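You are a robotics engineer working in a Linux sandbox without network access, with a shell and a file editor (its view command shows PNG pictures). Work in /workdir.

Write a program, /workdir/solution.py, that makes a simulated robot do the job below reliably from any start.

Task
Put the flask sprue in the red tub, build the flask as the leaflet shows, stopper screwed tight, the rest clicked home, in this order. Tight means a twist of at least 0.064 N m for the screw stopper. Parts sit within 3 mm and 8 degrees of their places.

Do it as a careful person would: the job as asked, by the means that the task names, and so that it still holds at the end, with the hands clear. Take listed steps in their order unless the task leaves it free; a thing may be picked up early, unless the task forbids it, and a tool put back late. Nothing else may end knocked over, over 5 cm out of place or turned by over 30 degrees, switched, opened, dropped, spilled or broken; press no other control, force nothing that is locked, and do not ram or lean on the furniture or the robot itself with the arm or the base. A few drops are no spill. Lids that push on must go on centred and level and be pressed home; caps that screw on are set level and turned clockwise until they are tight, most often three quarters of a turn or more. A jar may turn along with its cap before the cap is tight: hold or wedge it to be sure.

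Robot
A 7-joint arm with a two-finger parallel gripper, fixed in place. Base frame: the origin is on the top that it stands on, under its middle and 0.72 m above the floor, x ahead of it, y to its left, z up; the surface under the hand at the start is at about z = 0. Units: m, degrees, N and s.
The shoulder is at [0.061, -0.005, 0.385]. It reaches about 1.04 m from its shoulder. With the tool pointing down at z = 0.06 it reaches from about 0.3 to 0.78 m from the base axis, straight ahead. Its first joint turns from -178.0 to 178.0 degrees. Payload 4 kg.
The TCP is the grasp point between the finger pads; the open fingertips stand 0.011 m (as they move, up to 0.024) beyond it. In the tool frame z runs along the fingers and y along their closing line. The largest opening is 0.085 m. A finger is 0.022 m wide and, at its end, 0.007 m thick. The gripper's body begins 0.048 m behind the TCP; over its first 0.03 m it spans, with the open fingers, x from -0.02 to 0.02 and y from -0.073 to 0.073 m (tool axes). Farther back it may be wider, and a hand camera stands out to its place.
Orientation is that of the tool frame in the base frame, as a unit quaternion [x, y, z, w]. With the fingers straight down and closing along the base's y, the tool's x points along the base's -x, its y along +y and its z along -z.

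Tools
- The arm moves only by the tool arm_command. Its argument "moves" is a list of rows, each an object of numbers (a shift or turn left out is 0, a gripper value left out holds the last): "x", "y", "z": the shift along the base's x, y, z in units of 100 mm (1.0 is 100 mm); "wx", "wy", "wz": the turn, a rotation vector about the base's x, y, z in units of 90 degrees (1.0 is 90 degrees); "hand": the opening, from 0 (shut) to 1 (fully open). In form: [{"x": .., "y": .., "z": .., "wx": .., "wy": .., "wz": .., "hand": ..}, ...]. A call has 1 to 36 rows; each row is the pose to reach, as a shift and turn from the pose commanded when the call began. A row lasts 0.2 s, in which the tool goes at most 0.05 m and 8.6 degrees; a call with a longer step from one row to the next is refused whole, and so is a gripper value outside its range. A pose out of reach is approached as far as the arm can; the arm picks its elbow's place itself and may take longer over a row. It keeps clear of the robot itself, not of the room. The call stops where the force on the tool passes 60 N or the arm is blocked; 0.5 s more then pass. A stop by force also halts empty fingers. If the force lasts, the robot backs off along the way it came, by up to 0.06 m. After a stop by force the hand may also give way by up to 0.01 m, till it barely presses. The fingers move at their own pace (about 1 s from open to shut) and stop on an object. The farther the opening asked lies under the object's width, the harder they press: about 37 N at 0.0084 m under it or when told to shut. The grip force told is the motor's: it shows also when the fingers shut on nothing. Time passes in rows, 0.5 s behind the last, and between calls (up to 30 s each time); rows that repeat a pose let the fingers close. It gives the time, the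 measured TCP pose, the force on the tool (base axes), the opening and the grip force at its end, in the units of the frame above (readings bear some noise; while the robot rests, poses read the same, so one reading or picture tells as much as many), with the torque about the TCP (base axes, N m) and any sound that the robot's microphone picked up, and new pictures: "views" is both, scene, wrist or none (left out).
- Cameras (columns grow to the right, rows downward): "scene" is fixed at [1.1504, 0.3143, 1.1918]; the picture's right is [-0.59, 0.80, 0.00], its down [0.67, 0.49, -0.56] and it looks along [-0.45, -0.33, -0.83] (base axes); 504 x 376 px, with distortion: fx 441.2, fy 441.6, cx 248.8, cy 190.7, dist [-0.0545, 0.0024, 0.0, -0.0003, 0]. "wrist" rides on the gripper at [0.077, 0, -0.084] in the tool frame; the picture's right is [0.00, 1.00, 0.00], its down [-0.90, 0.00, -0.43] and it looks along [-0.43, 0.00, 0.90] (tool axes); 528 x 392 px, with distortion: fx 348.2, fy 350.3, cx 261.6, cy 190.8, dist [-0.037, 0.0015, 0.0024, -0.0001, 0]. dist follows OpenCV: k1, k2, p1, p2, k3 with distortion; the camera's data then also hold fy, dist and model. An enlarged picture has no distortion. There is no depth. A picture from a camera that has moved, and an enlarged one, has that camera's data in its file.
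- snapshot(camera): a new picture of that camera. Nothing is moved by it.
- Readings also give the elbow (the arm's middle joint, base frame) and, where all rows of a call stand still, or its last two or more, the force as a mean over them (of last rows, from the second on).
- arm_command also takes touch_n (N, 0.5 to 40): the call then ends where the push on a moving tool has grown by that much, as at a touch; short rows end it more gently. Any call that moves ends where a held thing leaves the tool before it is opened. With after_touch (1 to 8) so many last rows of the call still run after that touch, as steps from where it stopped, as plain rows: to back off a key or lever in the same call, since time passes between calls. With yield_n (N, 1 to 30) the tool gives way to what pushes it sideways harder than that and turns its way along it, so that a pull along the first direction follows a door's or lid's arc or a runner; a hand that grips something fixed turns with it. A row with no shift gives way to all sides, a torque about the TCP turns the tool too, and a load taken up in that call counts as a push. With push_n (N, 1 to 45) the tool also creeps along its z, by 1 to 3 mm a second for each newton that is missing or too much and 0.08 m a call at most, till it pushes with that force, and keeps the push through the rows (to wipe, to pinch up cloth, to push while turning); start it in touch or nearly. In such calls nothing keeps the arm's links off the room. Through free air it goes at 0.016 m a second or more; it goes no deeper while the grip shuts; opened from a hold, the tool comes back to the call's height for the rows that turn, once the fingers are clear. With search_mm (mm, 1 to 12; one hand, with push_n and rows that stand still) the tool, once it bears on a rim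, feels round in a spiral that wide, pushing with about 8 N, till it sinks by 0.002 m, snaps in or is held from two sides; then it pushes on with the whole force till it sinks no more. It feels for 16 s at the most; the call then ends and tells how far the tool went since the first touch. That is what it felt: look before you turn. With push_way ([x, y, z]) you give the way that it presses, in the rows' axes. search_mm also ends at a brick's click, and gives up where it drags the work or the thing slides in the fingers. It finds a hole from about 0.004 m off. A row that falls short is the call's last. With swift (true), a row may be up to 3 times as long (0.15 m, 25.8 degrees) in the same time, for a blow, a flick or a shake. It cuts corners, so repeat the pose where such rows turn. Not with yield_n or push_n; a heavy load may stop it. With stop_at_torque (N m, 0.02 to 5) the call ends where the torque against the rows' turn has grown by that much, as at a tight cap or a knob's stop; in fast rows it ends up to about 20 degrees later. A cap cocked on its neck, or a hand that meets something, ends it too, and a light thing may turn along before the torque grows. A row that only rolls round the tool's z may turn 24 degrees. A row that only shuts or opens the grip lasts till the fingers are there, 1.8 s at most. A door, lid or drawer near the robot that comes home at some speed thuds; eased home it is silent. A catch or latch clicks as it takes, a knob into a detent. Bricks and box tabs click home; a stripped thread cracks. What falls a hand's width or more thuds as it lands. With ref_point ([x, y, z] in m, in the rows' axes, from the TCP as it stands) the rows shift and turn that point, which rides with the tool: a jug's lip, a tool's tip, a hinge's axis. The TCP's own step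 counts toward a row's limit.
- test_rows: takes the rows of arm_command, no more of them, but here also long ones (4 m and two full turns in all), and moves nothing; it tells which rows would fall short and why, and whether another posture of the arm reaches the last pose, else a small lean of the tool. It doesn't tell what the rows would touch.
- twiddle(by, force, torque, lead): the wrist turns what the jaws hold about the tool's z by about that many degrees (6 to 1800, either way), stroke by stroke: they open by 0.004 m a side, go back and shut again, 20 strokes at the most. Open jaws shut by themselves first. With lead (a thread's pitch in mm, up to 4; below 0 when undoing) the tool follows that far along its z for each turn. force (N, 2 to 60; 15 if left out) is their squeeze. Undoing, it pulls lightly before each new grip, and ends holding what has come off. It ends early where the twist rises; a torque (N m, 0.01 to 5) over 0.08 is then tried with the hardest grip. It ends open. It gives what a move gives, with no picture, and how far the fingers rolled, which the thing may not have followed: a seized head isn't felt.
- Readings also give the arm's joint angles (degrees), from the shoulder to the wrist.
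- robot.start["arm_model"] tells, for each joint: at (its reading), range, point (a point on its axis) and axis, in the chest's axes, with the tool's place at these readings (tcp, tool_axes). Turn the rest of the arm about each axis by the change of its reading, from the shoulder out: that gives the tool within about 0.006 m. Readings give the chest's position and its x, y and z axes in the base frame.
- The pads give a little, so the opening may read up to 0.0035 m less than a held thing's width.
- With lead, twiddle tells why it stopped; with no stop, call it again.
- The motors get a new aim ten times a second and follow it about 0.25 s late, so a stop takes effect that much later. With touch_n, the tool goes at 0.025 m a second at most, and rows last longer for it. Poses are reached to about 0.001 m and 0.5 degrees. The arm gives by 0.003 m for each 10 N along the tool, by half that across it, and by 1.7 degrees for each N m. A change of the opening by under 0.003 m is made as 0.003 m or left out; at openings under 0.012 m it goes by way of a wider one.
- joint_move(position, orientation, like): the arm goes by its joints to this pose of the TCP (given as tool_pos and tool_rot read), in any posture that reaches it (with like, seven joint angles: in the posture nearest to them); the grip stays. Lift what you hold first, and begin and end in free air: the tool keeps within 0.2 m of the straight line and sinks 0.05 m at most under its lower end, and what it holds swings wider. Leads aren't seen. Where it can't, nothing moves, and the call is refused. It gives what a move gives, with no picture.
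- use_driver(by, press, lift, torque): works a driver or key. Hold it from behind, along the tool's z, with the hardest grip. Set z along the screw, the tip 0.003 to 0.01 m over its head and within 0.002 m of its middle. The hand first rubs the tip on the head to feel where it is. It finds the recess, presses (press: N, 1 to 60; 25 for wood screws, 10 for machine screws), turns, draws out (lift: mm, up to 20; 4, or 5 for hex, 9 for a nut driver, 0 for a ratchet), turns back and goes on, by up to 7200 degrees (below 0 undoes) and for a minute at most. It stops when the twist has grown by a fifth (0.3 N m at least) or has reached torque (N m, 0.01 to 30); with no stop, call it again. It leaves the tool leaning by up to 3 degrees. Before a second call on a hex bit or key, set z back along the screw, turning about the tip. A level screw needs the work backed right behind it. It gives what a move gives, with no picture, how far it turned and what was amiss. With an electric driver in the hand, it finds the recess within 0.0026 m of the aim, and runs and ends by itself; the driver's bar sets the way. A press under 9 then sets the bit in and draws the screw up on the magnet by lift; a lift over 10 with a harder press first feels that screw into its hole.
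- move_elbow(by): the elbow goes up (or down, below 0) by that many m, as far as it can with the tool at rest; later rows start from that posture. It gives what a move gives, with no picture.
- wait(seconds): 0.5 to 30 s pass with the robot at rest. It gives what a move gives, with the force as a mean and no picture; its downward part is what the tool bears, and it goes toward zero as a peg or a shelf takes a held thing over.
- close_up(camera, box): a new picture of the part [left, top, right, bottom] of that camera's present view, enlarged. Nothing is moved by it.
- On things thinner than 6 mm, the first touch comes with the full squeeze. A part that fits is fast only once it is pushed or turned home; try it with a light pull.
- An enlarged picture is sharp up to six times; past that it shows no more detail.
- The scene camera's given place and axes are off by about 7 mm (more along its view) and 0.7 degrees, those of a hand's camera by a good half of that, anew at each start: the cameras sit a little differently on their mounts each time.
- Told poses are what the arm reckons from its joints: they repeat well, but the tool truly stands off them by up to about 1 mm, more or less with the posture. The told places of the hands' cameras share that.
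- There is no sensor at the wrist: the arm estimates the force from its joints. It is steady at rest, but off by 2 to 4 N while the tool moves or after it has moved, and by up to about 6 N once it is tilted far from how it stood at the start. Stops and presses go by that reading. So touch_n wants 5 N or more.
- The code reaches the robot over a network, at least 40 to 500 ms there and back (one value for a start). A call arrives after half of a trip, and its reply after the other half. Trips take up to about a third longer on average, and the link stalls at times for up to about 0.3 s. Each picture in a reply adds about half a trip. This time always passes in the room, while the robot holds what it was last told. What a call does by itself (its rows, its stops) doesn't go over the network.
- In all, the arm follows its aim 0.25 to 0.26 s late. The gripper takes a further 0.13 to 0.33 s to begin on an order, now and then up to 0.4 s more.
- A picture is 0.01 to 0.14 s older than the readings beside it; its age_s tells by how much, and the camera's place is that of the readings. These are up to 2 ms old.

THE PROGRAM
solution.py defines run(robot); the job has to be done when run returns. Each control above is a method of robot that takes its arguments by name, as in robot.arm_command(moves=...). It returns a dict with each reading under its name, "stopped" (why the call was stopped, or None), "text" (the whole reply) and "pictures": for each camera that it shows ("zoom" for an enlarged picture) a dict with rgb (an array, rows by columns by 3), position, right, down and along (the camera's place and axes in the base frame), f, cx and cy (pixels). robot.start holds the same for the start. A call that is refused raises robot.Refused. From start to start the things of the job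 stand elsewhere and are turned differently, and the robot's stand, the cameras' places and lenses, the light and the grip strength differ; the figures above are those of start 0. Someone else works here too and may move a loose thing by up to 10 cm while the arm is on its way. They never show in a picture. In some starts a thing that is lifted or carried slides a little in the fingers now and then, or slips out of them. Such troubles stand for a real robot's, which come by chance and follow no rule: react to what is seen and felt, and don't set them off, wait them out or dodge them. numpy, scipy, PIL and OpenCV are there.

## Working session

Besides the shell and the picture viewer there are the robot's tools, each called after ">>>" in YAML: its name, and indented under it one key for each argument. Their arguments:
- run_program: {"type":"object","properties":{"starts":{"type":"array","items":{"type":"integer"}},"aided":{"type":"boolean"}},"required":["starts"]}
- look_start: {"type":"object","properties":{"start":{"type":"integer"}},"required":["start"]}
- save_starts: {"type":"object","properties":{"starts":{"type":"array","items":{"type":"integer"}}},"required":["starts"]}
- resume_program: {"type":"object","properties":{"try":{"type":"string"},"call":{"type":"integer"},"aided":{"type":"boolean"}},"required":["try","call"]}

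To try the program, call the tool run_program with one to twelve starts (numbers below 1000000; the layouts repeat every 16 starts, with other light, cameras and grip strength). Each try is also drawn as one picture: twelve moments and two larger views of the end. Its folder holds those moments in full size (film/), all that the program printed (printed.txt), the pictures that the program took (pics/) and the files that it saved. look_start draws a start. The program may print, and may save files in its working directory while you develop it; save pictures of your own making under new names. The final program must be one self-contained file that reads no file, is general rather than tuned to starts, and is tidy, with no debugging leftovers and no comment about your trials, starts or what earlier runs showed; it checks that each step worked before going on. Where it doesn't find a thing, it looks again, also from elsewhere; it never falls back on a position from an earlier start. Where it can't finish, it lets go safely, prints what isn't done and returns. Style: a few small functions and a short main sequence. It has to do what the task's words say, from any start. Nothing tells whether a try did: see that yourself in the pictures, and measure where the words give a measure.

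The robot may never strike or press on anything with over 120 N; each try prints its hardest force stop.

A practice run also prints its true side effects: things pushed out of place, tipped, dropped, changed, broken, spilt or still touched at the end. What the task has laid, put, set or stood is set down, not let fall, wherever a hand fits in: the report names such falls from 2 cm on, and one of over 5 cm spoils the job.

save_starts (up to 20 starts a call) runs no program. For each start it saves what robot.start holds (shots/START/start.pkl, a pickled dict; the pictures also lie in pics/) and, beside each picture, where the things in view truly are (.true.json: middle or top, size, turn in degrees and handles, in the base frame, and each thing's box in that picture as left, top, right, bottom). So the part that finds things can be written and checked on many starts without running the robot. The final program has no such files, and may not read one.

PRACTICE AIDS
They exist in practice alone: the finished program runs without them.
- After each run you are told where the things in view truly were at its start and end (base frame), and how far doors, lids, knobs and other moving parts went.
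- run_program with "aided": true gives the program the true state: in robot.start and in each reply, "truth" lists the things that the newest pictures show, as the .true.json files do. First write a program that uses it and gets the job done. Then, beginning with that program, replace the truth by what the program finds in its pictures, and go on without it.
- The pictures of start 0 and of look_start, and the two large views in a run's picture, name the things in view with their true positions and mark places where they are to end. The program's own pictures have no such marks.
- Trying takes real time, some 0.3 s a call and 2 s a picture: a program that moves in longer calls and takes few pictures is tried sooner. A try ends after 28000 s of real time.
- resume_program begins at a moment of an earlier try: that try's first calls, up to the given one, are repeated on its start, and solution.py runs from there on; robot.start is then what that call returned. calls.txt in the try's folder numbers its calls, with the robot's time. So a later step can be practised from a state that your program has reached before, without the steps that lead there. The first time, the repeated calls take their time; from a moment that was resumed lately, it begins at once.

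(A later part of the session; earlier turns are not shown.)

```bash
cd /workdir && cat src/00_head.py src/10_geom.py src/20_arm.py
```

```text
"""Take the sprue out of the flask's shell, put it in the tub and build the flask on its fixture."""
import itertools
import re
from dataclasses import dataclass

import cv2
import numpy as np
from scipy.optimize import least_squares
from scipy.spatial.transform import Rotation


class Trouble(Exception):
    """A step did not work."""


# ---------------------------------------------------------------- the parts

# Ranges of brightness, redness and blueness, counted from those of the table.
COLOURS = {
    "wood": [(-0.9, 0.45), (-0.07, 0.08), (-0.11, 0.08)],
    "red": [(-1.6, 0.2), (0.33, 0.9), (-0.06, 0.25)],
    "orange": [(-0.6, 0.6), (0.12, 0.5), (-0.5, -0.02)],
    "yellow": [(-0.7, 0.8), (-0.15, 0.14), (-0.9, -0.22)],
    "teal": [(-1.0, 0.55), (-0.9, -0.27), (0.1, 0.35)],
    "mint": [(-0.1, 0.9), (-0.7, -0.27), (0.1, 0.35)],
    "white": [(0.3, 1.2), (-0.25, -0.08), (-0.02, 0.3)],
    "paper": [(-0.5, 0.8), (-0.22, -0.09), (0.04, 0.25)],
    "black": [(-2.5, -0.15), (-0.24, -0.08), (0.1, 0.3)],
    "steel": [(-2.5, 1.2), (-0.25, -0.1), (0.12, 0.3)],
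}


@dataclass
class Part:
    """A turned part. Its section is in mm; entry, release and seat count from the table, all else from its underside."""
    colour: str
    section: list
    width: float            # across the place where it is gripped
    tip: float              # height of the fingertips in that grip
    entry: float            # where it first meets the flask
    seat: float             # where it is home
    release: float = 0.0    # where it is let go, if the fingers cannot follow it home
    aside: float = 0.0      # from its axis to the grip, if it is taken by its wall
    play: float = 0.014     # how much wider the hand opens round it
    snap: float = 0.0       # the push that clicks it home
    press: float = None     # the opening at which the fingertips bear on its top

    def __post_init__(self):
        self.section = np.array(self.section) / 1000
        self.radius, self.height = self.section.max(axis=0)
        self.sharp = 0.07 if self.height > 0.18 else 0.12
        self.release, self.opening = self.release or self.seat, min(self.width + self.play, 0.085)


PARTS = {
    "foot": Part("teal", [(0, 0), (49, 0), (49, 8), (43.2, 8), (43.2, 20), (41.4, 20), (41.4, 4), (24.2, 4),
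                          (24.2, 14.2), (21.8, 14.2), (21.8, 4), (0, 4)],
                 width=0.0042, tip=0.011, entry=0.013, seat=0.006, aside=0.0422, play=0.01),
    "cushion": Part("red", [(0, 0), (20.5, 0), (20.5, 18.5), (19, 20), (13, 20), (12, 17), (0, 17)],
                    width=0.041, tip=0.012, entry=0.0205, seat=0.010, press=0.022),
    "liner": Part("steel", [(0, 0), (39, 0), (39, 131), (37, 141), (33, 149), (27.2, 155.3), (19, 155.3), (19, 169),
                            (16.2, 169), (14.8, 167.5), (14.8, 156), (36, 130), (36, 10), (0, 10)],
                  width=0.038, tip=0.157, entry=0.031, seat=0.0225),
    "collar": Part("black", [(19.4, 0), (27, 0), (27, 10), (19.4, 10)],
                   width=0.0105, tip=0.005, entry=0.1915, seat=0.178, release=0.1865, aside=0.0217, play=0.01, press=0.042),
    "strainer": Part("yellow", [(0, 0), (14.4, 0), (14.4, 30), (19.1, 30), (19.1, 36), (18.2, 37), (13, 37), (13, 2), (0, 2)],
                     width=0.038, tip=0.029, entry=0.1915, seat=0.1615, press=0.022),
    "shell": Part("mint", [(45, 0), (48, 0), (48, 138), (46.3, 150), (43.2, 160), (39, 170), (34.4, 178.5), (31, 178.5),
                           (31, 185), (29.5, 186.5), (25.5, 186.5), (25.5, 195), (24.2, 195), (22.3, 192.5), (22.3, 185.5),
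                           (20.6, 185), (20.6, 179), (31, 174), (45, 138)],
                  width=0.0515, tip=0.1875, entry=0.199, seat=0.014, snap=22.0),
    "gasket": Part("white", [(16.4, 0), (22, 0), (22, 8), (16.4, 8)],
                   width=0.0092, tip=0.004, entry=0.209, seat=0.199, release=0.205, aside=0.0174, play=0.008, snap=30.0, press=0.021),
    "stopper": Part("white", [(0, 0), (16, 0), (16, 11), (21, 11), (21, 25), (12.4, 25), (11.4, 24), (11.4, 20), (7, 20),
                              (7, 10), (0, 10)],
                    width=0.042, tip=0.015, entry=0.209, seat=0.2005, release=0.2065),
    "spring": Part("steel", [(4.2, 0), (6.6, 0), (6.6, 20), (4.2, 20)],
                   width=0.013, tip=0.012, entry=0.226, seat=0.211, release=0.2135),
    "button": Part("orange", [(0, 0), (11, 0), (11, 15), (10, 16), (0, 16)],
                   width=0.022, tip=0.007, entry=0.231, seat=0.220, snap=12.0, press=0.0),
    "inner cup": Part("teal", [(0, 0), (25, 0), (25, 28.2), (23.2, 30), (0, 30)],
                      width=0.050, tip=0.012, entry=0.236, seat=0.209, press=0.0),
    "cup": Part("white", [(0, 0), (34.6, 0), (34.6, 22), (28.8, 38), (28.8, 50), (27.1, 52), (0, 52)],
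                width=0.069, tip=0.009, entry=0.239, seat=0.194, snap=14.0, press=0.0),
}


# ---------------------------------------------------------------- geometry

UP = np.array([0.0, 0.0, 1.0])
SHOULDER = np.array([0.06, 0.0, 0.385])
UPPER_ARM, FOREARM, HAND = 0.4208, 0.3143, 0.3095
CAMERA_AT = np.array([0.077, 0.0, -0.0845])
CAMERA_AXES = np.array([[0.0, -0.903, -0.43], [1.0, 0.0, 0.0], [0.0, -0.43, 0.903]])


def turn(axis, degrees):
    axis = np.asarray(axis, float)
    return Rotation.from_rotvec(axis / np.linalg.norm(axis) * np.radians(degrees)).as_matrix()


def heading(degrees):
    return np.array([np.cos(np.radians(degrees)), np.sin(np.radians(degrees)), 0.0])


def bearing(vector):
    return np.degrees(np.arctan2(vector[1], vector[0]))


def wrap(degrees):
    return (degrees + 180.0) % 360.0 - 180.0


def attitude(yaw, lean=0.0):
    """Tool axes with a level closing line, the camera towards yaw and the fingers leaning that way."""
    out, s, c = heading(yaw), np.sin(np.radians(lean)), np.cos(np.radians(lean))
    return np.column_stack([c * out + s * UP, [out[1], -out[0], 0.0], s * out - c * UP])


def yaw_and_lean(axes):
    yaw = bearing(axes[:, 1]) + 90.0
    return yaw, np.degrees(np.arctan2(axes[:, 2] @ heading(yaw), -axes[2, 2]))


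class Thing:
    """Where a thing is: the middle of its underside and its axes. Tilted by 90 degrees, its top points along its yaw."""

    def __init__(self, at, yaw=0.0, tilt=0.0, axes=None):
        self.at = np.array(at, float)
        self.axes = turn(UP, yaw) @ turn([0, 1, 0], tilt) if axes is None else axes
        self.yaw, self.lying = bearing(self.axes[:, 1]) - 90.0, abs(self.axes[2, 2]) < 0.7

    def point(self, height):
        return self.at + height * self.axes[:, 2]

    def seen_from(self, position, axes):
        return Thing(axes.T @ (self.at - position), axes=axes.T @ self.axes)

    def carried_to(self, position, axes):
        return Thing(position + axes @ self.at, axes=axes @ self.axes)


def carrying(hold, place):
    """The tool pose at which a thing, held so, is at this place."""
    axes = place.axes @ hold.axes.T
    return place.at - axes @ hold.at, axes


def fingertip(opening):
    """How far the fingertips stand beyond the TCP at this opening."""
    return np.sqrt(0.0575 ** 2 - (opening / 2 - 0.0057) ** 2) - 0.0328


def posture(position, axes, like=(0.0,) * 7):
    """The joint angles for this tool pose with the elbow up and the wrist turned most like that."""
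    arm = position - HAND * axes[:, 2] - SHOULDER
    span = np.linalg.norm(arm)
    bend = np.arccos(np.clip((span ** 2 - UPPER_ARM ** 2 - FOREARM ** 2) / (2 * UPPER_ARM * FOREARM), -1.0, 1.0))
    lift = np.arccos(arm[2] / span) - np.arctan2(FOREARM * np.sin(bend), UPPER_ARM + FOREARM * np.cos(bend))
    local = attitude(bearing(arm), 180.0 - np.degrees(lift + bend)).T @ axes
    wrists = [np.degrees([np.arctan2(side * local[1, 2], -side * local[0, 2]),
                          side * np.arccos(np.clip(local[2, 2], -1.0, 1.0)),
                          np.arctan2(side * local[2, 1], side * local[2, 0])]) for side in (1, -1)]
    wrist = min(wrists, key=lambda angles: abs(angles[0] - like[4]))
    return np.r_[bearing(arm), np.degrees(lift), 0.0, np.degrees(bend), wrist]


def stance(joints):
    """Tool position, tool axes, elbow and wrist at these joint angles."""
    angles = np.radians(joints) * [1, 1, -1, 1, -1, 1, -1]
    axes, points = np.eye(3), [SHOULDER]
    for length, pair in zip((UPPER_ARM, FOREARM, HAND), angles[:6].reshape(3, 2)):
        axes = axes @ Rotation.from_euler("ZY", pair).as_matrix()
        points.append(points[-1] + length * axes[:, 2])
    return points[3], axes @ turn(UP, 180.0 - joints[6]), points[1], points[2]


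def within_reach(position, axes):
    """The nearest position on the same level at which the wrist is neither too far nor too near."""
    arm = position - HAND * axes[:, 2] - SHOULDER
    least, most = np.sqrt(np.maximum(np.array([0.272, 0.724]) ** 2 - arm[2] ** 2, 0.01))
    out = np.hypot(arm[0], arm[1])
    return position + heading(bearing(arm)) * (np.clip(out, least, most) - out)


def reachable(position, axes):
    """Whether the tool can take this pose and rise from it."""
    return (all(np.allclose(within_reach(p, axes), p) for p in (position, position + 0.06 * UP))
            and (np.abs(posture(position, axes)[4:]) < [150.0, 110.0, 160.0]).all())


# ---------------------------------------------------------------- the arm

class Arm:
    """The robot's controls in metres and tool axes, with the latest readings and sounds."""

    def __init__(self, robot):
        self.robot, self.heard, self.mount, self.lens = robot, [], np.zeros(6), robot.start["pictures"]["wrist"]
        self.holding, self.hold = None, None
        self.read(robot.start)

    def read(self, reply):
        self.position = np.array(reply["tool_pos"])
        self.axes = Rotation.from_quat(reply["tool_rot"]).as_matrix()
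        self.force = np.array(reply["wrist_force"])
        self.opening, self.squeeze, self.joints = reply["grip_width"], reply["finger_force"], reply["joint angles"]
        self.stopped = reply["stopped"] or ("out of reach" if "out of reach" in reply["text"] else None)
        self.heard += re.findall(r"heard: (.*)", reply["text"])
        return reply

    def follow(self, poses, opening=None, **options):
        """Pass through the poses, one to a row. False if the arm was stopped on the way."""
        for first in range(0, len(poses), 36):
            rows = []
            for position, axes in poses[first:first + 36]:
                spin = Rotation.from_matrix(axes @ self.axes.T).as_rotvec(degrees=True)
                numbers = np.r_[(position - self.position) * 10, spin / 90].tolist()
                rows.append(dict(zip(("x", "y", "z", "wx", "wy", "wz"), numbers)))
                if opening is not None:
                    rows[-1]["hand"] = float(np.clip(opening / 0.085, 0.0, 1.0))
            self.read(self.robot.arm_command(moves=rows, **options))
            if self.stopped:
                return False
        return True

    def move(self, position, axes=None, step=0.03, **options):
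        """Go along a straight line."""
        shift = position - self.position
        spin = Rotation.from_matrix((self.axes if axes is None else axes) @ self.axes.T).as_rotvec()
        count = int(max(np.linalg.norm(shift) / step, np.degrees(np.linalg.norm(spin)) / 7.5)) + 1
        return self.follow([(self.position + shift * k, Rotation.from_rotvec(spin * k).as_matrix() @ self.axes)
                            for k in np.arange(1, count + 1) / count], **options)

    def settle(self, position, axes):
        """Go there, then make up for what the arm fell short."""
        return self.move(position, axes) and self.move(position, axes)

    def rise(self, by, **options):
        return self.move(self.position + by * UP, **options)

    def grip(self, opening):
        self.follow([(self.position, self.axes)], opening=opening)

    def push(self, force, rows=6, **options):
        """Press straight down with this force."""
        self.follow([(self.position, self.axes)] * rows, push_n=force, push_way=[0, 0, -1], **options)

    def swing(self, goal, near_enough=1.0):
        """Go to this posture by the joints, in short legs, so that the elbow stays up."""
        way = np.abs(goal - self.joints)
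        for joints in np.linspace(self.joints, goal, int(way[:6].max() / 50) + 2)[1:] if way.max() > near_enough else ():
            position, axes = stance(joints)[:2]
            try:
                self.read(self.robot.joint_move(position=position.tolist(), like=joints.tolist(),
                                                orientation=Rotation.from_matrix(axes).as_quat().tolist()))
            except self.robot.Refused as why:
                print("REFUSED", why, self.joints, joints.round())
                self.move(position, axes)
            if self.stopped:
                return False
        return True

    def look(self, at=None, size=0.0):
        """A picture from the hand's camera, enlarged to show a ball of this size round that point."""
        rows, across = self.lens["rgb"].shape[:2]
        box = np.array([0, 0, across, rows])
        if at is not None:
            seen = (at - self.position - self.axes @ CAMERA_AT) @ self.axes @ CAMERA_AXES
            half = np.clip(self.lens["f"] * size / 2 / seen[2] / rows, 0.085, 0.5) * box[2:]
            middle = np.clip(seen[:2] / seen[2] * self.lens["f"] + box[2:] / 2, half, box[2:] - half)
            box = np.r_[middle - half, middle + half].astype(int)
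        return View(self.robot.close_up(camera="wrist", box=box.tolist())["pictures"]["zoom"], self)
```

```bash
cd /workdir && cat src/30_plan.py src/40_see.py
```

```text
# ---------------------------------------------------------------- room to move

ENOUGH = 0.005
STAND = ([(0.06, 0.0, 0.055, 0.42), (-0.07, 0.165, 0.04, 2.0), (0.0, 0.0, 0.125, 0.06)]
         + [(0.085, y, 0.028, 0.1) for y in np.linspace(-0.12, 0.2, 17)]
         + [(x, y, 0.028, 0.1) for x in np.linspace(-0.08, 0.06, 8) for y in (-0.12, 0.2)])


def columns(name, thing):
    """Upright cylinders (x, y, radius, top) that cover the thing; with the leaflet, the wall behind it too."""
    if name == "leaflet":
        spots = [(-0.012 - back, b, 0.018, 0.04 + 0.235 * min(1, back / 0.14))
                 for back in np.linspace(0, 0.17, 8) for b in np.linspace(-0.2, 0.2, 17)]
        spots += [(-0.24, b, 0.04, 2.0) for b in np.linspace(-0.7, 0.7, 29)]
    elif name == "tub":
        spots = [(a, b, 0.013, 0.046) for a in np.linspace(-0.047, 0.047, 7) for b in np.linspace(-0.047, 0.047, 7)]
    elif name == "fixture":
        spots = [(a, b, 0.018, 0.013) for a in np.linspace(-0.052, 0.052, 5) for b in np.linspace(-0.052, 0.052, 5)]
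    elif name == "shell" and thing.lying:
        spots = ([(a, b, 0.025, 0.097) for a in np.linspace(0.018, 0.135, 7) for b in (-0.024, 0.024)]
                 + [(0.15, 0, 0.042, 0.09), (0.172, 0, 0.03, 0.078)]
                 + [(a, 0, 0.007, 0.053) for a in np.linspace(0.2, 0.245, 6)]
                 + [(a, b, 0.015, 0.04) for a in np.linspace(0.055, 0.13, 5) for b in (-0.066, 0.066)])
    elif thing.lying:
        part = PARTS[name]
        spots = [(a, 0, part.radius, 2 * part.radius) for a in np.linspace(0.1, 0.9, 5) * part.height]
    elif name == "shell":
        spots = [(0, 0, 0.049, 0.17), (0, 0, 0.038, 0.187), (0, 0, 0.03, 0.195), (0, 0, 0.006, 0.248),
                 (0.06, 0, 0.012, 0.143), (0.078, 0, 0.012, 0.143)]
    elif name == "liner":
        spots = [(0, 0, 0.039, 0.156), (0, 0, 0.02, 0.169)]
    else:
        spots = [(0, 0, PARTS[name].radius, PARTS[name].height)]
    ahead, left, base = heading(thing.yaw), heading(thing.yaw + 90), 0.0 if thing.lying else thing.at[2]
    return [(*(thing.at + a * ahead + b * left)[:2], radius, base + top) for a, b, radius, top in spots]


def obstacles(things, but=()):
    return np.array(STAND + [c for name, thing in things.items() if name not in but for c in columns(name, thing)])


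def hand_balls(opening):
    """Balls (x, y, z, radius) in the tool frame that cover the fingers, the gripper, the cameras and the wrist."""
    tip, half = fingertip(opening), opening / 2
    finger = [(half + 0.006, tip - back, 0.0065) for back in (0.006, 0.016, 0.027)]
    finger += [(half + 0.017, tip - 0.047, 0.012), (0.034 + 0.62 * half, -0.052, 0.013), (0.048 + 0.25 * half, -0.075, 0.013)]
    balls = [(x, side * y, z, radius) for y, z, radius in finger for x in (-0.006, 0.006) for side in (-1, 1)]
    balls += [(0, y, -0.07, 0.021) for y in (-0.018, 0.018)] + [(0.06, y, -0.148, 0.026) for y in (-0.022, 0.022)]
    balls += [(-0.044, 0, -0.102, 0.02), (0.084, 0, -0.095, 0.02), (0, 0, -0.125, 0.04)]
    return np.array(balls + [(0, 0, z, 0.045) for z in (-0.17, -0.215, -0.26, -0.31)])


def gap(balls, blocks):
    """The least distance between the balls and the cylinders."""
    across = np.hypot(balls[:, None, 0] - blocks[:, 0], balls[:, None, 1] - blocks[:, 1]) - blocks[:, 2]
    return (np.maximum(across, balls[:, None, 2] - blocks[:, 3]) - balls[:, None, 3]).min()


def room(position, axes, opening, blocks):
    """How far hand and forearm stay from the obstacles, and all but the fingers from the table."""
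    elbow, wrist = stance(posture(position, axes))[2:]
    balls = hand_balls(opening)
    balls[:, :3] = position + balls[:, :3] @ axes.T
    balls = np.vstack([balls, np.c_[np.linspace(wrist, elbow, 6), np.full(6, 0.048)]])
    return min(gap(balls, blocks), (balls[12:, 2] - balls[12:, 3]).min())


def climb(position, axes, height):
    """Poses straight up to this height, drawn in where the arm is too short."""
    levels = np.linspace(position[2], height, int((height - position[2]) / 0.035) + 2)
    return [(within_reach(np.r_[position[:2], z], axes), axes) for z in levels]


def travel(arm, position, axes, blocks, opening=None):
    """Rise, swing over everything and come down at the pose."""
    widest, load = max(arm.opening, opening or 0.0), load_balls(arm.holding, arm.hold)

    def clearance(at, turned):
        balls = np.c_[at + load[:, :3] @ turned.T, load[:, 3]]
        return min((balls[:, 2] - balls[:, 3]).min(), gap(balls, blocks), room(at, turned, widest, blocks), 0.02)

    best = -np.inf
    for height in max(arm.position[2], position[2]) + np.arange(0.0, 0.5, 0.02):
        ways = climb(arm.position, arm.axes, height), climb(position, axes, height)[::-1]
        path = np.linspace(posture(*ways[0][-1], arm.joints), posture(*ways[1][0]), 24)
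        least = min(clearance(*stance(joints)[:2]) for joints in path)
        if least > best + 0.002:
            best, (up, down), goal = least, ways, path[-1]
        if best > 0.0175:
            break
    if not (arm.follow(up[1:]) and arm.swing(posture(*up[-1], arm.joints), 12.0) and arm.swing(goal)
            and arm.follow(down, opening)):
        raise Trouble(f"the arm was stopped on its way: {arm.stopped}")


def load_balls(name, hold):
    """Balls in the tool frame that cover what the hand holds."""
    if name not in PARTS:
        return np.array([[0.0, 0.0, 0.01, 0.035 if name else 0.015]])
    part = PARTS[name]
    balls = [(*hold.point(height), part.radius) for height in np.linspace(part.radius, max(part.radius, part.tip), 4)]
    return np.array(balls + ([(*hold.point(0.09), 0.088)] if name == "shell" else []))


def grip_pose(part, thing, yaw, lean):
    """Where the tool stands when it holds the part. Yaw and lean count in the part's own axes."""
    axes, side = attitude(yaw, lean), 1.0 if lean >= 0 else -1.0
    beyond = np.interp(abs(lean), [0, 45, 65, 80], [-0.011, -0.001, 0.004, 0.013])
    corner = part.tip * UP + side * beyond * heading(yaw)
    position = corner + axes @ [side * 0.011, part.aside, -fingertip(part.width)]
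    return thing.at + thing.axes @ position, thing.axes @ axes


def ease(pose, opening, blocks):
    """The room round the hand, as far as it matters, less a little for a twisted wrist."""
    if not reachable(*pose):
        return -1.0
    return min(room(*pose, opening, blocks), 0.018) - 1e-5 * np.abs(posture(*pose)[4::2]).sum()


def best_grip(part, places, blocks, leans):
    """The easiest grip that suits all these places, with the first of the leans that leaves room, as (ease, yaw, lean)."""
    found, down = [(-1.0, 0.0, 0.0)], bearing(-places[0].axes[2])
    for size in leans:
        grips = [(down, size), (down + 180, -size)] if places[0].lying else itertools.product(range(0, 360, 15), {size, -size})
        found += [(min(ease(grip_pose(part, place, *grip), part.opening, blocks) for place in places), *grip) for grip in grips]
        if max(found)[0] > ENOUGH:
            break
    return max(found)


def best_turn(part, hold, spot, blocks):
    """The easiest way to have the held part stand at this spot, as (ease, place)."""
    places = [Thing(spot, yaw) for yaw in range(0, 360, 15)]
    return max(((ease(carrying(hold, place), part.opening, blocks), place) for place in places), key=lambda pair: pair[0])


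def free_place(name, hold, table, blocks, near):
    """A roomy place on the table, near these points, where the held part can be set down and taken from straight above."""
    part, grid = PARTS[name], level_grid((0.12, -0.7), (0.8, 0.7), cell=0.015).reshape(-1, 3)
    spots = np.array([spot for spot in grid
                      if 0.32 < np.linalg.norm((spot - SHOULDER)[:2]) < 0.66 and inside(table, spot) > part.radius + 0.03])
    wide = blocks[:, 2] + 0.03 * (blocks[:, 3] > 0.08) + 0.04 * (name == "shell") * (blocks[:, 3] > 0.03)
    gaps = (np.linalg.norm(spots[:, None, :2] - blocks[:, :2], axis=2) - wide).min(axis=1) - part.radius
    merit = np.minimum(gaps, 0.035) - 0.02 * sum(np.linalg.norm(spots - point, axis=1) for point in near)
    for index in [index for index in np.argsort(-merit) if gaps[index] > 0.008][:80]:
        free, place = best_turn(part, hold, spots[index], blocks)
        if free > 2 * ENOUGH and best_grip(part, [place], blocks, [0])[0] > 2 * ENOUGH:
            return place
    raise Trouble(f"there is no free place for the {name}")


# ---------------------------------------------------------------- pictures

CELL = 0.002
WOOD = np.array([4.9, 0.18, -0.25])


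class View:
    """A picture with its camera, whose mount is corrected by what the arm has measured."""

    def __init__(self, picture, arm=None):
        self.picture, self.rgb = picture, picture["rgb"].astype(np.float32)
        self.tones = tones(cv2.GaussianBlur(self.rgb, (0, 0), 0.7))
        wooden = (np.abs(self.tones - WOOD) < [0.6, 0.09, 0.12]).all(axis=2)
        self.tones -= np.median(self.tones[wooden], axis=0) if wooden.mean() > 0.05 else WOOD
        self.remount(arm.mount if arm else np.zeros(6))
        self.free = np.ones(self.rgb.shape[:2], np.float32)
        for block in finger_blocks(arm.opening) if arm else ():
            corners = self.project(arm.position + block @ arm.axes.T)
            cv2.fillConvexPoly(self.free, cv2.convexHull(corners.astype(np.int32)), 0.0)

    def remount(self, mount):
        told = Rotation.from_matrix(np.column_stack([self.picture[key] for key in ("right", "down", "along")]))
        self.origin = self.picture["position"] + told.apply(mount[:3])
        self.axes = (told * Rotation.from_rotvec(mount[3:])).as_matrix()
        return self

    def project(self, points):
        seen = (points - self.origin) @ self.axes
        return seen[..., :2] / np.maximum(seen[..., 2:], 0.01) * self.picture["f"] + [self.picture["cx"], self.picture["cy"]]

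    def on_level(self, pixels, height):
        rays = (pixels - [self.picture["cx"], self.picture["cy"]]) / self.picture["f"] @ self.axes[:, :2].T + self.axes[:, 2]
        return self.origin + rays * (height - self.origin[2]) / rays[..., 2:]

    def likeness(self, colour):
        """For each pixel, from 0 to 1, how well it has this colour."""
        low, high = np.float32(COLOURS[colour]).T
        off = np.maximum(np.maximum(low - self.tones, self.tones - high), 0) / np.float32([0.25, 0.05, 0.06])
        return np.exp(-(off * off).sum(axis=2)) * self.free

    def sample(self, image, points):
        """The image's values at a two-dimensional array of points; zero outside the picture."""
        return cv2.remap(image, self.project(points).astype(np.float32), None, cv2.INTER_LINEAR)


def finger_blocks(opening):
    """The corners, in the tool frame, of blocks that cover the pads and their links."""
    half, tip = opening / 2, fingertip(opening)
    pad = [(0.011, half - 0.001, half + 0.009, tip), (0.012, half - 0.001, half + 0.0145, tip - 0.006),
           (0.012, half - 0.001, half + 0.0145, tip - 0.04)]
    link = [(0.012, half + 0.006, half + 0.018, tip - 0.018), (0.018, half + 0.004, half + 0.034, tip - 0.042),
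            (0.02, 0.008, half + 0.04, -0.06)]
    return [np.array([(x * deep, side * y, z) for deep, *ys, z in block for y in ys for x in (-1, 1)])
            for block in (pad, link) for side in (-1, 1)]


def tones(rgb):
    """Brightness, redness and blueness, as logarithms."""
    red, green, blue = np.moveaxis(np.log(rgb + 8.0), -1, 0)
    return np.stack([green, red - green, blue - green], axis=-1)


def level_grid(low, high, height=0.0, cell=CELL):
    x, y = np.meshgrid(np.arange(low[0], high[0], cell), np.arange(low[1], high[1], cell))
    return np.stack([x, y, np.full_like(x, height)], axis=-1)


def inside(polygon, point):
    return cv2.pointPolygonTest(polygon, (float(point[0]), float(point[1])), True)


def find_table(views):
    """The outline of the wooden top at which the first view looks, as far as the views show it."""
    aim = views[0].on_level(np.array([views[0].picture["cx"], views[0].picture["cy"]]), 0.0)
    grid = level_grid(aim - 1.0, aim + 1.0, cell=0.006)
    wood = np.max([view.sample(view.likeness("wood") * (view.tones[..., 0] > -0.35), grid) for view in views], axis=0)
    patches = cv2.connectedComponents(cv2.morphologyEx(np.uint8(wood > 0.8), cv2.MORPH_OPEN, np.ones((5, 5))))[1]
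    large = np.flatnonzero(np.bincount(patches[(np.linalg.norm(grid - aim, axis=2) < 0.4) & (patches > 0)]) > 600)
    return cv2.convexHull(grid[np.isin(patches, large)][:, :2].astype(np.float32))


def next_station(table, views):
    """The pose high over the table that shows the most of what these views show least."""
    cells = np.array([cell for cell in level_grid((-1, -1), (1, 1), cell=0.04).reshape(-1, 3)
                      if inside(table, cell) > -0.04 and 0.15 < np.linalg.norm(cell) < 1.05])

    def shows(origin, axes):
        seen = (cells - origin) @ axes
        across, down = np.abs(seen[:, 0] / seen[:, 2]), seen[:, 1] / seen[:, 2]
        return (across < 0.65) & (down > -0.5) & (down < np.where(across < 0.3, 0.5, 0.12))

    wanted = 0.25 ** sum(shows(view.origin, view.axes).astype(int) for view in views) * np.ones(len(cells))
    poses = [(SHOULDER * [1, 1, 0] + out * heading(swing) + 0.42 * UP, attitude(swing, lean))
             for out, lean in ((0.29, 0), (0.39, 15), (0.5, 20), (0.61, 20), (0.72, 25)) for swing in range(-150, 151, 6)]
    poses = [(at, axes) for at, axes in poses if room(at, axes, 0.085, np.array(STAND)) > 0.035
             and min(inside(table, at + axes @ [0.09, side, -0.09]) for side in (-0.08, 0.08)) > 0.02
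             and all(np.linalg.norm(at + axes @ CAMERA_AT - view.origin) > 0.07 for view in views)]
    return max(poses, key=lambda pose: wanted @ shows(pose[0] + pose[1] @ CAMERA_AT, pose[1] @ CAMERA_AXES))


# ---------------------------------------------------------------- fitting outlines

def outline(section, eye):
    """The visible creases and limbs of a turned part, as points and tangents in its own frame."""
    points, tangents, sides = [], [], np.roll(section, -1, axis=0) - section
    for (r, z), before, (wider, higher) in zip(section, np.roll(sides, 1, axis=0), sides):
        outs = np.array([heading(angle) for angle in np.linspace(0, 360, int(3000 * r), endpoint=False)]).reshape(-1, 3)
        facing = [up * (outs @ eye - r) - out * (eye[2] - z) for out, up in (before, (wider, higher))]
        outs = outs[(facing[0] * facing[1] < 0) | (abs(wrap(bearing((wider, higher)) - bearing(before))) > 25)]
        points += list(r * outs + z * UP)
        tangents += list(np.cross(UP, outs))
        cosine = (r + wider / higher * (eye[2] - z)) / (np.hypot(*eye[:2]) + 1e-6) if r > 0 and higher > 0 else 1.0
        for side in (-1, 1) if abs(cosine) < 1 else ():
            out = heading(bearing(eye) + side * np.degrees(np.arccos(cosine)))
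            for up in np.arange(0.001, higher, 0.002):
                points.append((r + wider / higher * up) * out + (z + up) * UP)
                tangents.append(UP + wider / higher * out)
    points, solid = np.array(points), np.zeros((1100, 300), np.uint8)
    solid = cv2.erode(cv2.fillPoly(solid, [np.int32(section * 5000 + [0, 5])], 1), np.ones((3, 3)))
    sight = (eye - points) / np.linalg.norm(eye - points, axis=1, keepdims=True)
    rays = points[:, None] + sight[:, None] * np.linspace(0.022, 0.46, 120)[:, None] ** 2
    places = np.stack([np.hypot(rays[..., 0], rays[..., 1]), rays[..., 2] + 0.001], axis=-1) * 5000
    seen = ~cv2.remap(solid, places.astype(np.float32), None, cv2.INTER_NEAREST).any(axis=1)
    return points[seen], np.array(tangents)[seen]


def edge_scores(view, section, thing, twists, blur):
    """For each small twist (shift, turn) of the thing: how well its outline then lies on edges of the picture."""
    points, tangents = (local @ thing.axes.T for local in outline(section, (view.origin - thing.at) @ thing.axes))
    free = view.sample(view.free, (thing.at + points)[None])[0] > 0.99
    if free.sum() < 0.25 * len(free):
        return np.zeros(len(twists))
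    points, tangents = points[free], tangents[free]
    along = view.project(thing.at + points + 1e-4 * tangents) - view.project(thing.at + points)
    u, v = (along / np.linalg.norm(along, axis=1, keepdims=True)).T
    smooth = cv2.GaussianBlur(tones(view.rgb), (0, 0), blur) * np.float32([0.3, 0.45, 0.45]) * blur
    right, down = cv2.Sobel(smooth, -1, 1, 0), cv2.Sobel(smooth, -1, 0, 1)
    tensor = np.dstack([(right * right).sum(2), (right * down).sum(2), (down * down).sum(2)])
    arms = points - thing.axes[:, 2] * section[:, 1].max() / 2
    moved = thing.at + points + twists[:, None, :3] + np.cross(twists[:, None, 3:], arms)
    contrast = np.sqrt(np.abs((view.sample(tensor, moved) * np.c_[v * v, -2 * u * v, u * u]).sum(axis=2)))
    return (contrast / (contrast + 0.12)).mean(axis=1)


def fit(views, section, thing, freedoms):
    """The pose, within these twists either way, at which the outline fits best, and how well it stands out."""
    pixel = np.linalg.norm(views[0].origin - thing.point(section[:, 1].max())) / views[0].picture["f"]
    freedoms, middle = np.array(freedoms, float), section[:, 1].max() / 2

    def scores(twists, blur):
        return np.mean([edge_scores(view, section, thing, twists, max(1.0, blur / pixel)) for view in views], axis=0)

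    for steps, scale in ((7 if len(freedoms) < 3 else 4, 1.0), (3, 0.25), (2, 0.07), (2, 0.02)):
        twists = np.array(list(itertools.product(np.linspace(-scale, scale, 2 * steps + 1), repeat=len(freedoms)))) @ freedoms
        best = twists[np.argmax(scores(twists, 0.5 * np.abs(twists[:, :3]).max() / steps) - 1e-3 * np.linalg.norm(twists, axis=1))]
        axes = Rotation.from_rotvec(best[3:]).as_matrix() @ thing.axes
        thing = Thing(thing.point(middle) + best[:3] - middle * axes[:, 2], axes=axes)
    around = scores(np.array(shifts(*(size * heading(angle) for size in (0.0, 0.004, 0.007) for angle in range(0, 360, 45)))), 0.0003)
    return thing, around[0] - around[8:].mean()


def shifts(*vectors):
    return [np.r_[vector, 0, 0, 0] for vector in vectors]


def turns(*vectors):
    return [np.r_[0, 0, 0, vector] for vector in vectors]
```

```bash
cd /workdir && cat src/45_find.py src/50_handle.py
```

```text
# ---------------------------------------------------------------- finding things

def square(half):
    return lambda ahead, left: np.maximum(np.abs(ahead), np.abs(left)) - half


def ring(inner, outer):
    return lambda ahead, left: np.maximum(np.hypot(ahead, left) - outer, inner - np.hypot(ahead, left))


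def side_view(part):
    """The shape of a part that lies on its side."""
    heights = np.linspace(0, part.height, 40)
    rim = part.section[np.flatnonzero(part.section[:, 1] == 0)[-1]:np.argmax(part.section[:, 1]) + 1]
    radii = np.interp(heights, rim[:, 1], rim[:, 0])
    return lambda ahead, left: np.maximum(np.abs(left) - np.interp(ahead + part.height / 2, heights, radii),
                                          np.abs(ahead) - part.height / 2)


def leaflet_foot(ahead, left):
    """The shape of the strip along the leaflet's lower edge; what lies behind it does not count."""
    return np.where(ahead > -0.03, np.maximum(ahead, np.abs(left) - 0.21), 1.0)


def matches(views, area, colour, level, shape, reach, yaws=(0.0,), count=1, margin=0.12):
    """The places (score, point, yaw) in the area where this shape, on this level, has the colour and stands out from the table."""
    corners = area.reshape(-1, 2)
    grid = level_grid(corners.min(axis=0) - 0.2, corners.max(axis=0) + 0.2, level)
    weights = [((view.origin[2] - level) / np.linalg.norm(view.origin - grid, axis=2)) ** 8 for view in views]
    shown = sum(weight * view.sample(view.free, grid) for view, weight in zip(views, weights)) + 0.002
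    own, wood = (sum(weight * view.sample(view.likeness(name), grid) for view, weight in zip(views, weights)) / shown
                 for name in (colour, "wood"))
    reach, scores = np.ceil(reach / CELL + 6) * CELL, []
    for yaw in yaws:
        local = level_grid((-reach, -reach), (reach + CELL / 2,) * 2) @ turn(UP, yaw)
        outside = shape(local[..., 0], local[..., 1])
        core, rim = (mask / mask.sum() for mask in (outside < -0.0005, (outside > 0.003) & (outside < 0.011)))
        scores.append(cv2.filter2D(own, -1, core - 0.7 * rim) * (0.6 + 0.4 * cv2.filter2D(wood, -1, rim)))
    best, found = np.max(scores, axis=0), []
    while len(found) < count and best.max() > 0.1:
        cell = np.unravel_index(np.argmax(best), best.shape)
        if inside(area, grid[cell]) > -margin:
            found.append((best[cell], grid[cell] * [1, 1, 0], yaws[np.argmax([score[cell] for score in scores])]))
        best[np.linalg.norm(grid - grid[cell], axis=2) < 0.025] = -1.0
    return found


FITTINGS = {
    "fixture": dict(colour="black", level=0.006, shape=square(0.065), reach=0.093, yaws=range(0, 90, 3)),
    "tub": dict(colour="red", level=0.03, shape=square(0.056), reach=0.08, yaws=range(0, 90, 5)),
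    "leaflet": dict(colour="paper", level=0.004, shape=leaflet_foot, reach=0.215, yaws=range(0, 360, 3), margin=-0.03),
}


def find_fittings(views, area, names):
    """The fixture, the tub and the leaflet, as far as the pictures show them."""
    return {name: Thing(at, yaw) for name in names for score, at, yaw in matches(views, area, **FITTINGS[name]) if score > 0.3}


def sightings(views, area, name, count):
    """The likeliest places of a part, by its colour and then by its outline, as (score, thing)."""
    part = PARTS[name]
    widest = part.section[part.section[:, 0] > 0.8 * part.radius]
    outer, level = widest[np.argmax(widest[:, 1])]
    hollow = part.section[:, 0].min() if part.aside else 0.0
    guesses = [(score, Thing(at)) for score, at, _ in
               matches(views, area, part.colour, level, ring(hollow or -1.0, outer), outer, count=count)]
    if name == "shell":
        guesses += [(score, Thing(at + part.radius * UP - part.height / 2 * heading(yaw), yaw, 90.0)) for score, at, yaw in
                    matches(views, area, part.colour, part.radius, side_view(part), 0.11, range(0, 360, 5))]
    found = []
    for score, thing in guesses:
        top = thing.point(part.height)[None, None]
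        near = sorted((view for view in views if view.sample(view.free, top)[0, 0] > 0.5),
                      key=lambda view: np.linalg.norm(view.origin - top))[:2]
        if near:
            thing, sharp = max((fit([view], part.section, thing, on_table(thing, 0.008)) for view in near), key=lambda pair: pair[1])
            found.append((score + 2 * sharp, thing))
    return found


def on_table(thing, by):
    """The freedoms of a thing that rests on a level surface."""
    return shifts([by, 0, 0], [0, by, 0]) + (turns([0, 0, 0.08]) if thing.lying else [])


def covers(name, thing, point):
    spots = np.array(columns(name, thing))
    return (np.linalg.norm(spots[:, :2] - point[:2], axis=1) < spots[:, 2] - 0.004).any()


def find_parts(views, area, names, things, count=3):
    """The named parts, each at its likeliest place that nothing else takes up."""
    seen = [(score, name, thing) for name in names for score, thing in sightings(views, area, name, count)]
    found = {}
    for score, name, thing in sorted(seen, key=lambda entry: -entry[0]):
        taken = any(covers(other, there, thing.point(0.01)) for other, there in {**things, **found}.items()
                    if other not in names or other in found)
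        if score > 0.45 and name not in found and not taken:
            found[name] = thing
    return found


# ---------------------------------------------------------------- calibration

def bolts(x, y, yaw):
    return np.array([[x, y, 0.0093] + 0.0752 * heading(yaw + corner) for corner in (45, 135, 225, 315)])


def bright_spots(view):
    """The middles of the bright spots that are as large and as round as a bolt's head."""
    grey, scale = cv2.GaussianBlur(view.rgb.min(axis=2), (0, 0), 0.7), view.picture["f"] / view.origin[2]
    window = np.ones((int(0.016 * scale) | 1,) * 2)
    top, ground = cv2.dilate(grey, window), cv2.morphologyEx(grey, cv2.MORPH_OPEN, window)
    _, _, boxes, middles = cv2.connectedComponentsWithStats(np.uint8((grey > (top + ground) / 2) & (top > 1.5 * ground + 10)))
    return [middle for (_, _, wide, high, size), middle in zip(boxes, middles)
            if 25e-6 < size / scale ** 2 < 130e-6 and max(wide, high) < 1.5 * min(wide, high) and size > 0.55 * wide * high]


def calibrate(arm, fixture):
    """Measure the fixture and the camera's mount together, from the four bolts as seen from five poses."""
    seen, swing = [], bearing(fixture.at - SHOULDER)
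    for aside, height, yaw in ((0.06, 0.31, -90), (0, 0.2, -90), (0, 0.2, 0), (0, 0.2, 90), (-0.06, 0.31, 90)):
        travel(arm, fixture.at + aside * heading(swing + 90) + height * UP, attitude(swing + yaw), np.array(STAND[:2]))
        view = arm.look(fixture.at, 0.19)
        seen += [(view, number, spot) for spot in bright_spots(view)
                 for number, bolt in enumerate(bolts(*fixture.at[:2], fixture.yaw))
                 if np.linalg.norm(view.on_level(spot, bolt[2]) - bolt) < 0.02]

    def misses(guess):
        pixels = [view.remount(guess[3:]).project(bolts(*guess[:3])[number]) - spot for view, number, spot in seen]
        return np.r_[np.ravel(pixels), guess[3:6] / 0.013, guess[6:] / 0.023]

    guess = np.r_[fixture.at[:2], fixture.yaw, arm.mount]
    for loss in ("soft_l1", "cauchy"):
        guess = least_squares(misses, guess, x_scale=[1e-3, 1e-3, 0.1] + [1e-3] * 6, loss=loss).x
    if (np.abs(misses(guess)[:-6].reshape(-1, 2)).max(axis=1, initial=0) < 1.5).sum() < 9:
        raise Trouble("the fixture's bolts were not seen")
    arm.mount = guess[3:]
    return Thing(np.r_[guess[:2], 0.0], guess[2])
# ---------------------------------------------------------------- handling parts

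class Bench:
    """What is known of the table: where the things are and which parts are built in."""

    def __init__(self, robot):
        self.scene, self.things, self.built, self.table = View(robot.start["pictures"]["scene"]), {}, [], None

    def loose(self):
        return [name for name in PARTS if name not in self.built]

    def require(self, *names):
        for name in names:
            if name not in self.things:
                raise Trouble(f"the {name} was not found")

    def handle_yaw(self):
        """The leaflet shows the handle towards the fixture's edge that is on the reader's right."""
        edge = self.things["fixture"].yaw
        return edge + 90 * round((self.things["leaflet"].yaw + 90 - edge) / 90)

    def obstacles_for(self, name, but):
        """The obstacles, with the flask as high as it will be when this part's turn comes."""
        flask = Thing(self.things["fixture"].at + 0.014 * UP, self.handle_yaw())
        index = list(PARTS).index(name)
        return np.vstack([obstacles(self.things, but), columns("fixture" if index < 3 else "liner" if index < 6 else "shell", flask)])


def survey(arm, bench):
    """Look over the whole table for the loose things, from more places if one is missing."""
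    things, views = bench.things, []
    for count in (9, 4, 4):
        for _ in range(count):
            travel(arm, *next_station(find_table([bench.scene] + views), views), obstacles(things), 0.085)
            views.append(arm.look())
        table = bench.table = find_table([bench.scene] + views)
        if "fixture" not in things:
            things.update({name: calibrate(arm, thing) for name, thing in find_fittings(views, table, ["fixture"]).items()})
        views = [view.remount(arm.mount) for view in views]
        things.update(find_fittings(views, table, ["tub", "leaflet"]))
        for name in bench.loose():
            things.pop(name, None)
        things.update(find_parts(views, table, bench.loose(), things))
        if all(name in things for name in [*FITTINGS, *bench.loose()]):
            break
    bench.require(*FITTINGS)


def locate(arm, name, thing, within=0.01):
    """Where the part is exactly, from a close look at where it should be."""
    part = PARTS[name]
    view = arm.look(thing.point(part.tip), 2 * part.radius + 0.04)
    found, sharp = fit([view], part.section, thing, on_table(thing, within))
    if sharp < part.sharp or np.linalg.norm(found.point(part.tip) - thing.point(part.tip)) > 1.3 * within:
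        raise Trouble(f"the {name} is not where it was")
    return found


def check_grip(arm):
    if abs(arm.opening - PARTS[arm.holding].width) > 0.003:
        raise Trouble(f"the {arm.holding} is not held")


def pick_up(arm, bench, name, yaw, lean):
    part, things = PARTS[name], bench.things
    above = (0.06 if things[name].lying else max(0.04, part.height - part.tip + 0.015)) * UP
    position, axes = grip_pose(part, things[name], yaw, lean)
    travel(arm, position + above, axes, obstacles(things), part.opening)
    things[name] = locate(arm, name, things[name])
    position, axes = grip_pose(part, things[name], yaw, lean)
    arm.settle(position + above - 0.005 * UP, axes)
    arm.move(position, axes, step=0.005, touch_n=9)
    if arm.position[2] > position[2] + 0.002:
        raise Trouble(f"the fingers met something on their way to the {name}")
    things[name] = locate(arm, name, things[name], within=0.004)
    arm.move(*grip_pose(part, things[name], yaw, lean))
    arm.grip(max(part.width - (0.009 if part.height > 0.1 else 0.005), 0.0))
    arm.holding, arm.hold = name, things.pop(name).seen_from(arm.position, arm.axes)
    arm.hold.at[1] -= arm.hold.point(part.tip)[1] + part.aside
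    arm.rise(0.03, step=0.008)
    check_grip(arm)


def measure_hold(arm):
    """See how the part sits in the fingers now."""
    part, thing = PARTS[arm.holding], arm.hold.carried_to(arm.position, arm.axes)
    view = arm.look(thing.point(part.tip), 2 * part.radius + 0.03)
    found, sharp = fit([view], part.section, thing, shifts(0.006 * arm.axes[:, 0], 0.006 * arm.axes[:, 2]))
    if sharp > part.sharp and np.linalg.norm(found.at - thing.at) > 0.002:
        arm.hold = found.seen_from(arm.position, arm.axes)
    return found, sharp


def underside(arm):
    return arm.hold.carried_to(arm.position, arm.axes).at[2]


def lower(arm, height):
    """Lower the held part until it bears on something, or is a little under this height."""
    arm.rise(min(height - 0.003 - underside(arm), 0.0), step=0.004, touch_n=6)


def let_go(arm, bench):
    name, place = arm.holding, arm.hold.carried_to(arm.position, arm.axes)
    arm.grip(PARTS[name].opening)
    bench.things[name], arm.holding = Thing(place.at, place.yaw), None
    arm.rise(0.05, step=0.015)


def put_down(arm, bench, place):
    name = arm.holding
    position, axes = carrying(arm.hold, place)
    travel(arm, position + 0.03 * UP, axes, obstacles(bench.things))
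    check_grip(arm)
    measure_hold(arm)
    arm.move(position + 0.012 * UP, axes)
    lower(arm, -0.005)
    if underside(arm) > 0.006:
        raise Trouble(f"something is in the way of the {name}")
    let_go(arm, bench)
    bench.things[name] = locate(arm, name, Thing(bench.things[name].at * [1, 1, 0], place.yaw))


def leans_for(name, thing):
    return ((80, 85, 90, 75) if name == "shell" else (45, 55, 35)) if thing.lying else range(0, 66, 10)


def stage(arm, bench, name, spared=()):
    """Stand the part where the hand can take it from straight above; first those that are in the way of that."""
    part, things = PARTS[name], bench.things

    def grip_without(*names):
        return best_grip(part, [things[name]], obstacles(things, but=[name, *names]), leans_for(name, things[name]))

    while grip_without()[0] < 0.001:
        near = {other: np.linalg.norm(things[other].at - things[name].point(part.tip)) for other in bench.loose()
                if other in things and other not in (name, *spared)}
        near = [other for other in sorted(near, key=near.get) if near[other] < 0.3]
        if grip_without(*near)[0] < 0.001:
            raise Trouble(f"the hand cannot get at the {name}")
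        spared = (*spared, max(near, key=lambda other: grip_without(other)[0]))
        stage(arm, bench, spared[-1], (*spared, name))
    grip = grip_without()[1:]
    hold = things[name].seen_from(*grip_pose(part, things[name], *grip))
    place = free_place(name, hold, bench.table, bench.obstacles_for(name, but=[] if spared else [name]),
                       near=[things[name].at, things["fixture"].at])
    pick_up(arm, bench, name, *grip)
    put_down(arm, bench, place)


def clear_fixture(arm, bench):
    """Move the parts that the hand could not get at beside the finished flask."""
    for index, name in enumerate(bench.loose()):
        if name in bench.things:
            thing, blocks = bench.things[name], bench.obstacles_for(name, but=bench.loose()[:index + 1])
            near = np.linalg.norm(thing.at - bench.things["fixture"].at) < 0.1 + PARTS[name].radius
            if near and PARTS[name].height > 0.04 or best_grip(PARTS[name], [thing], blocks, leans_for(name, thing))[0] < ENOUGH:
                stage(arm, bench, name)


def fetch(arm, bench, name, *goal):
    """Take the part from straight above, with a grip that also suits the goal, if there is one."""
    for _ in range(2):
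        free, *grip = best_grip(PARTS[name], [bench.things[name], *goal], obstacles(bench.things, but=[name]), [0])
        if free > 0.6 * ENOUGH and not bench.things[name].lying:
            return pick_up(arm, bench, name, *grip)
        stage(arm, bench, name)
    raise Trouble(f"the hand cannot get at the {name}")
```

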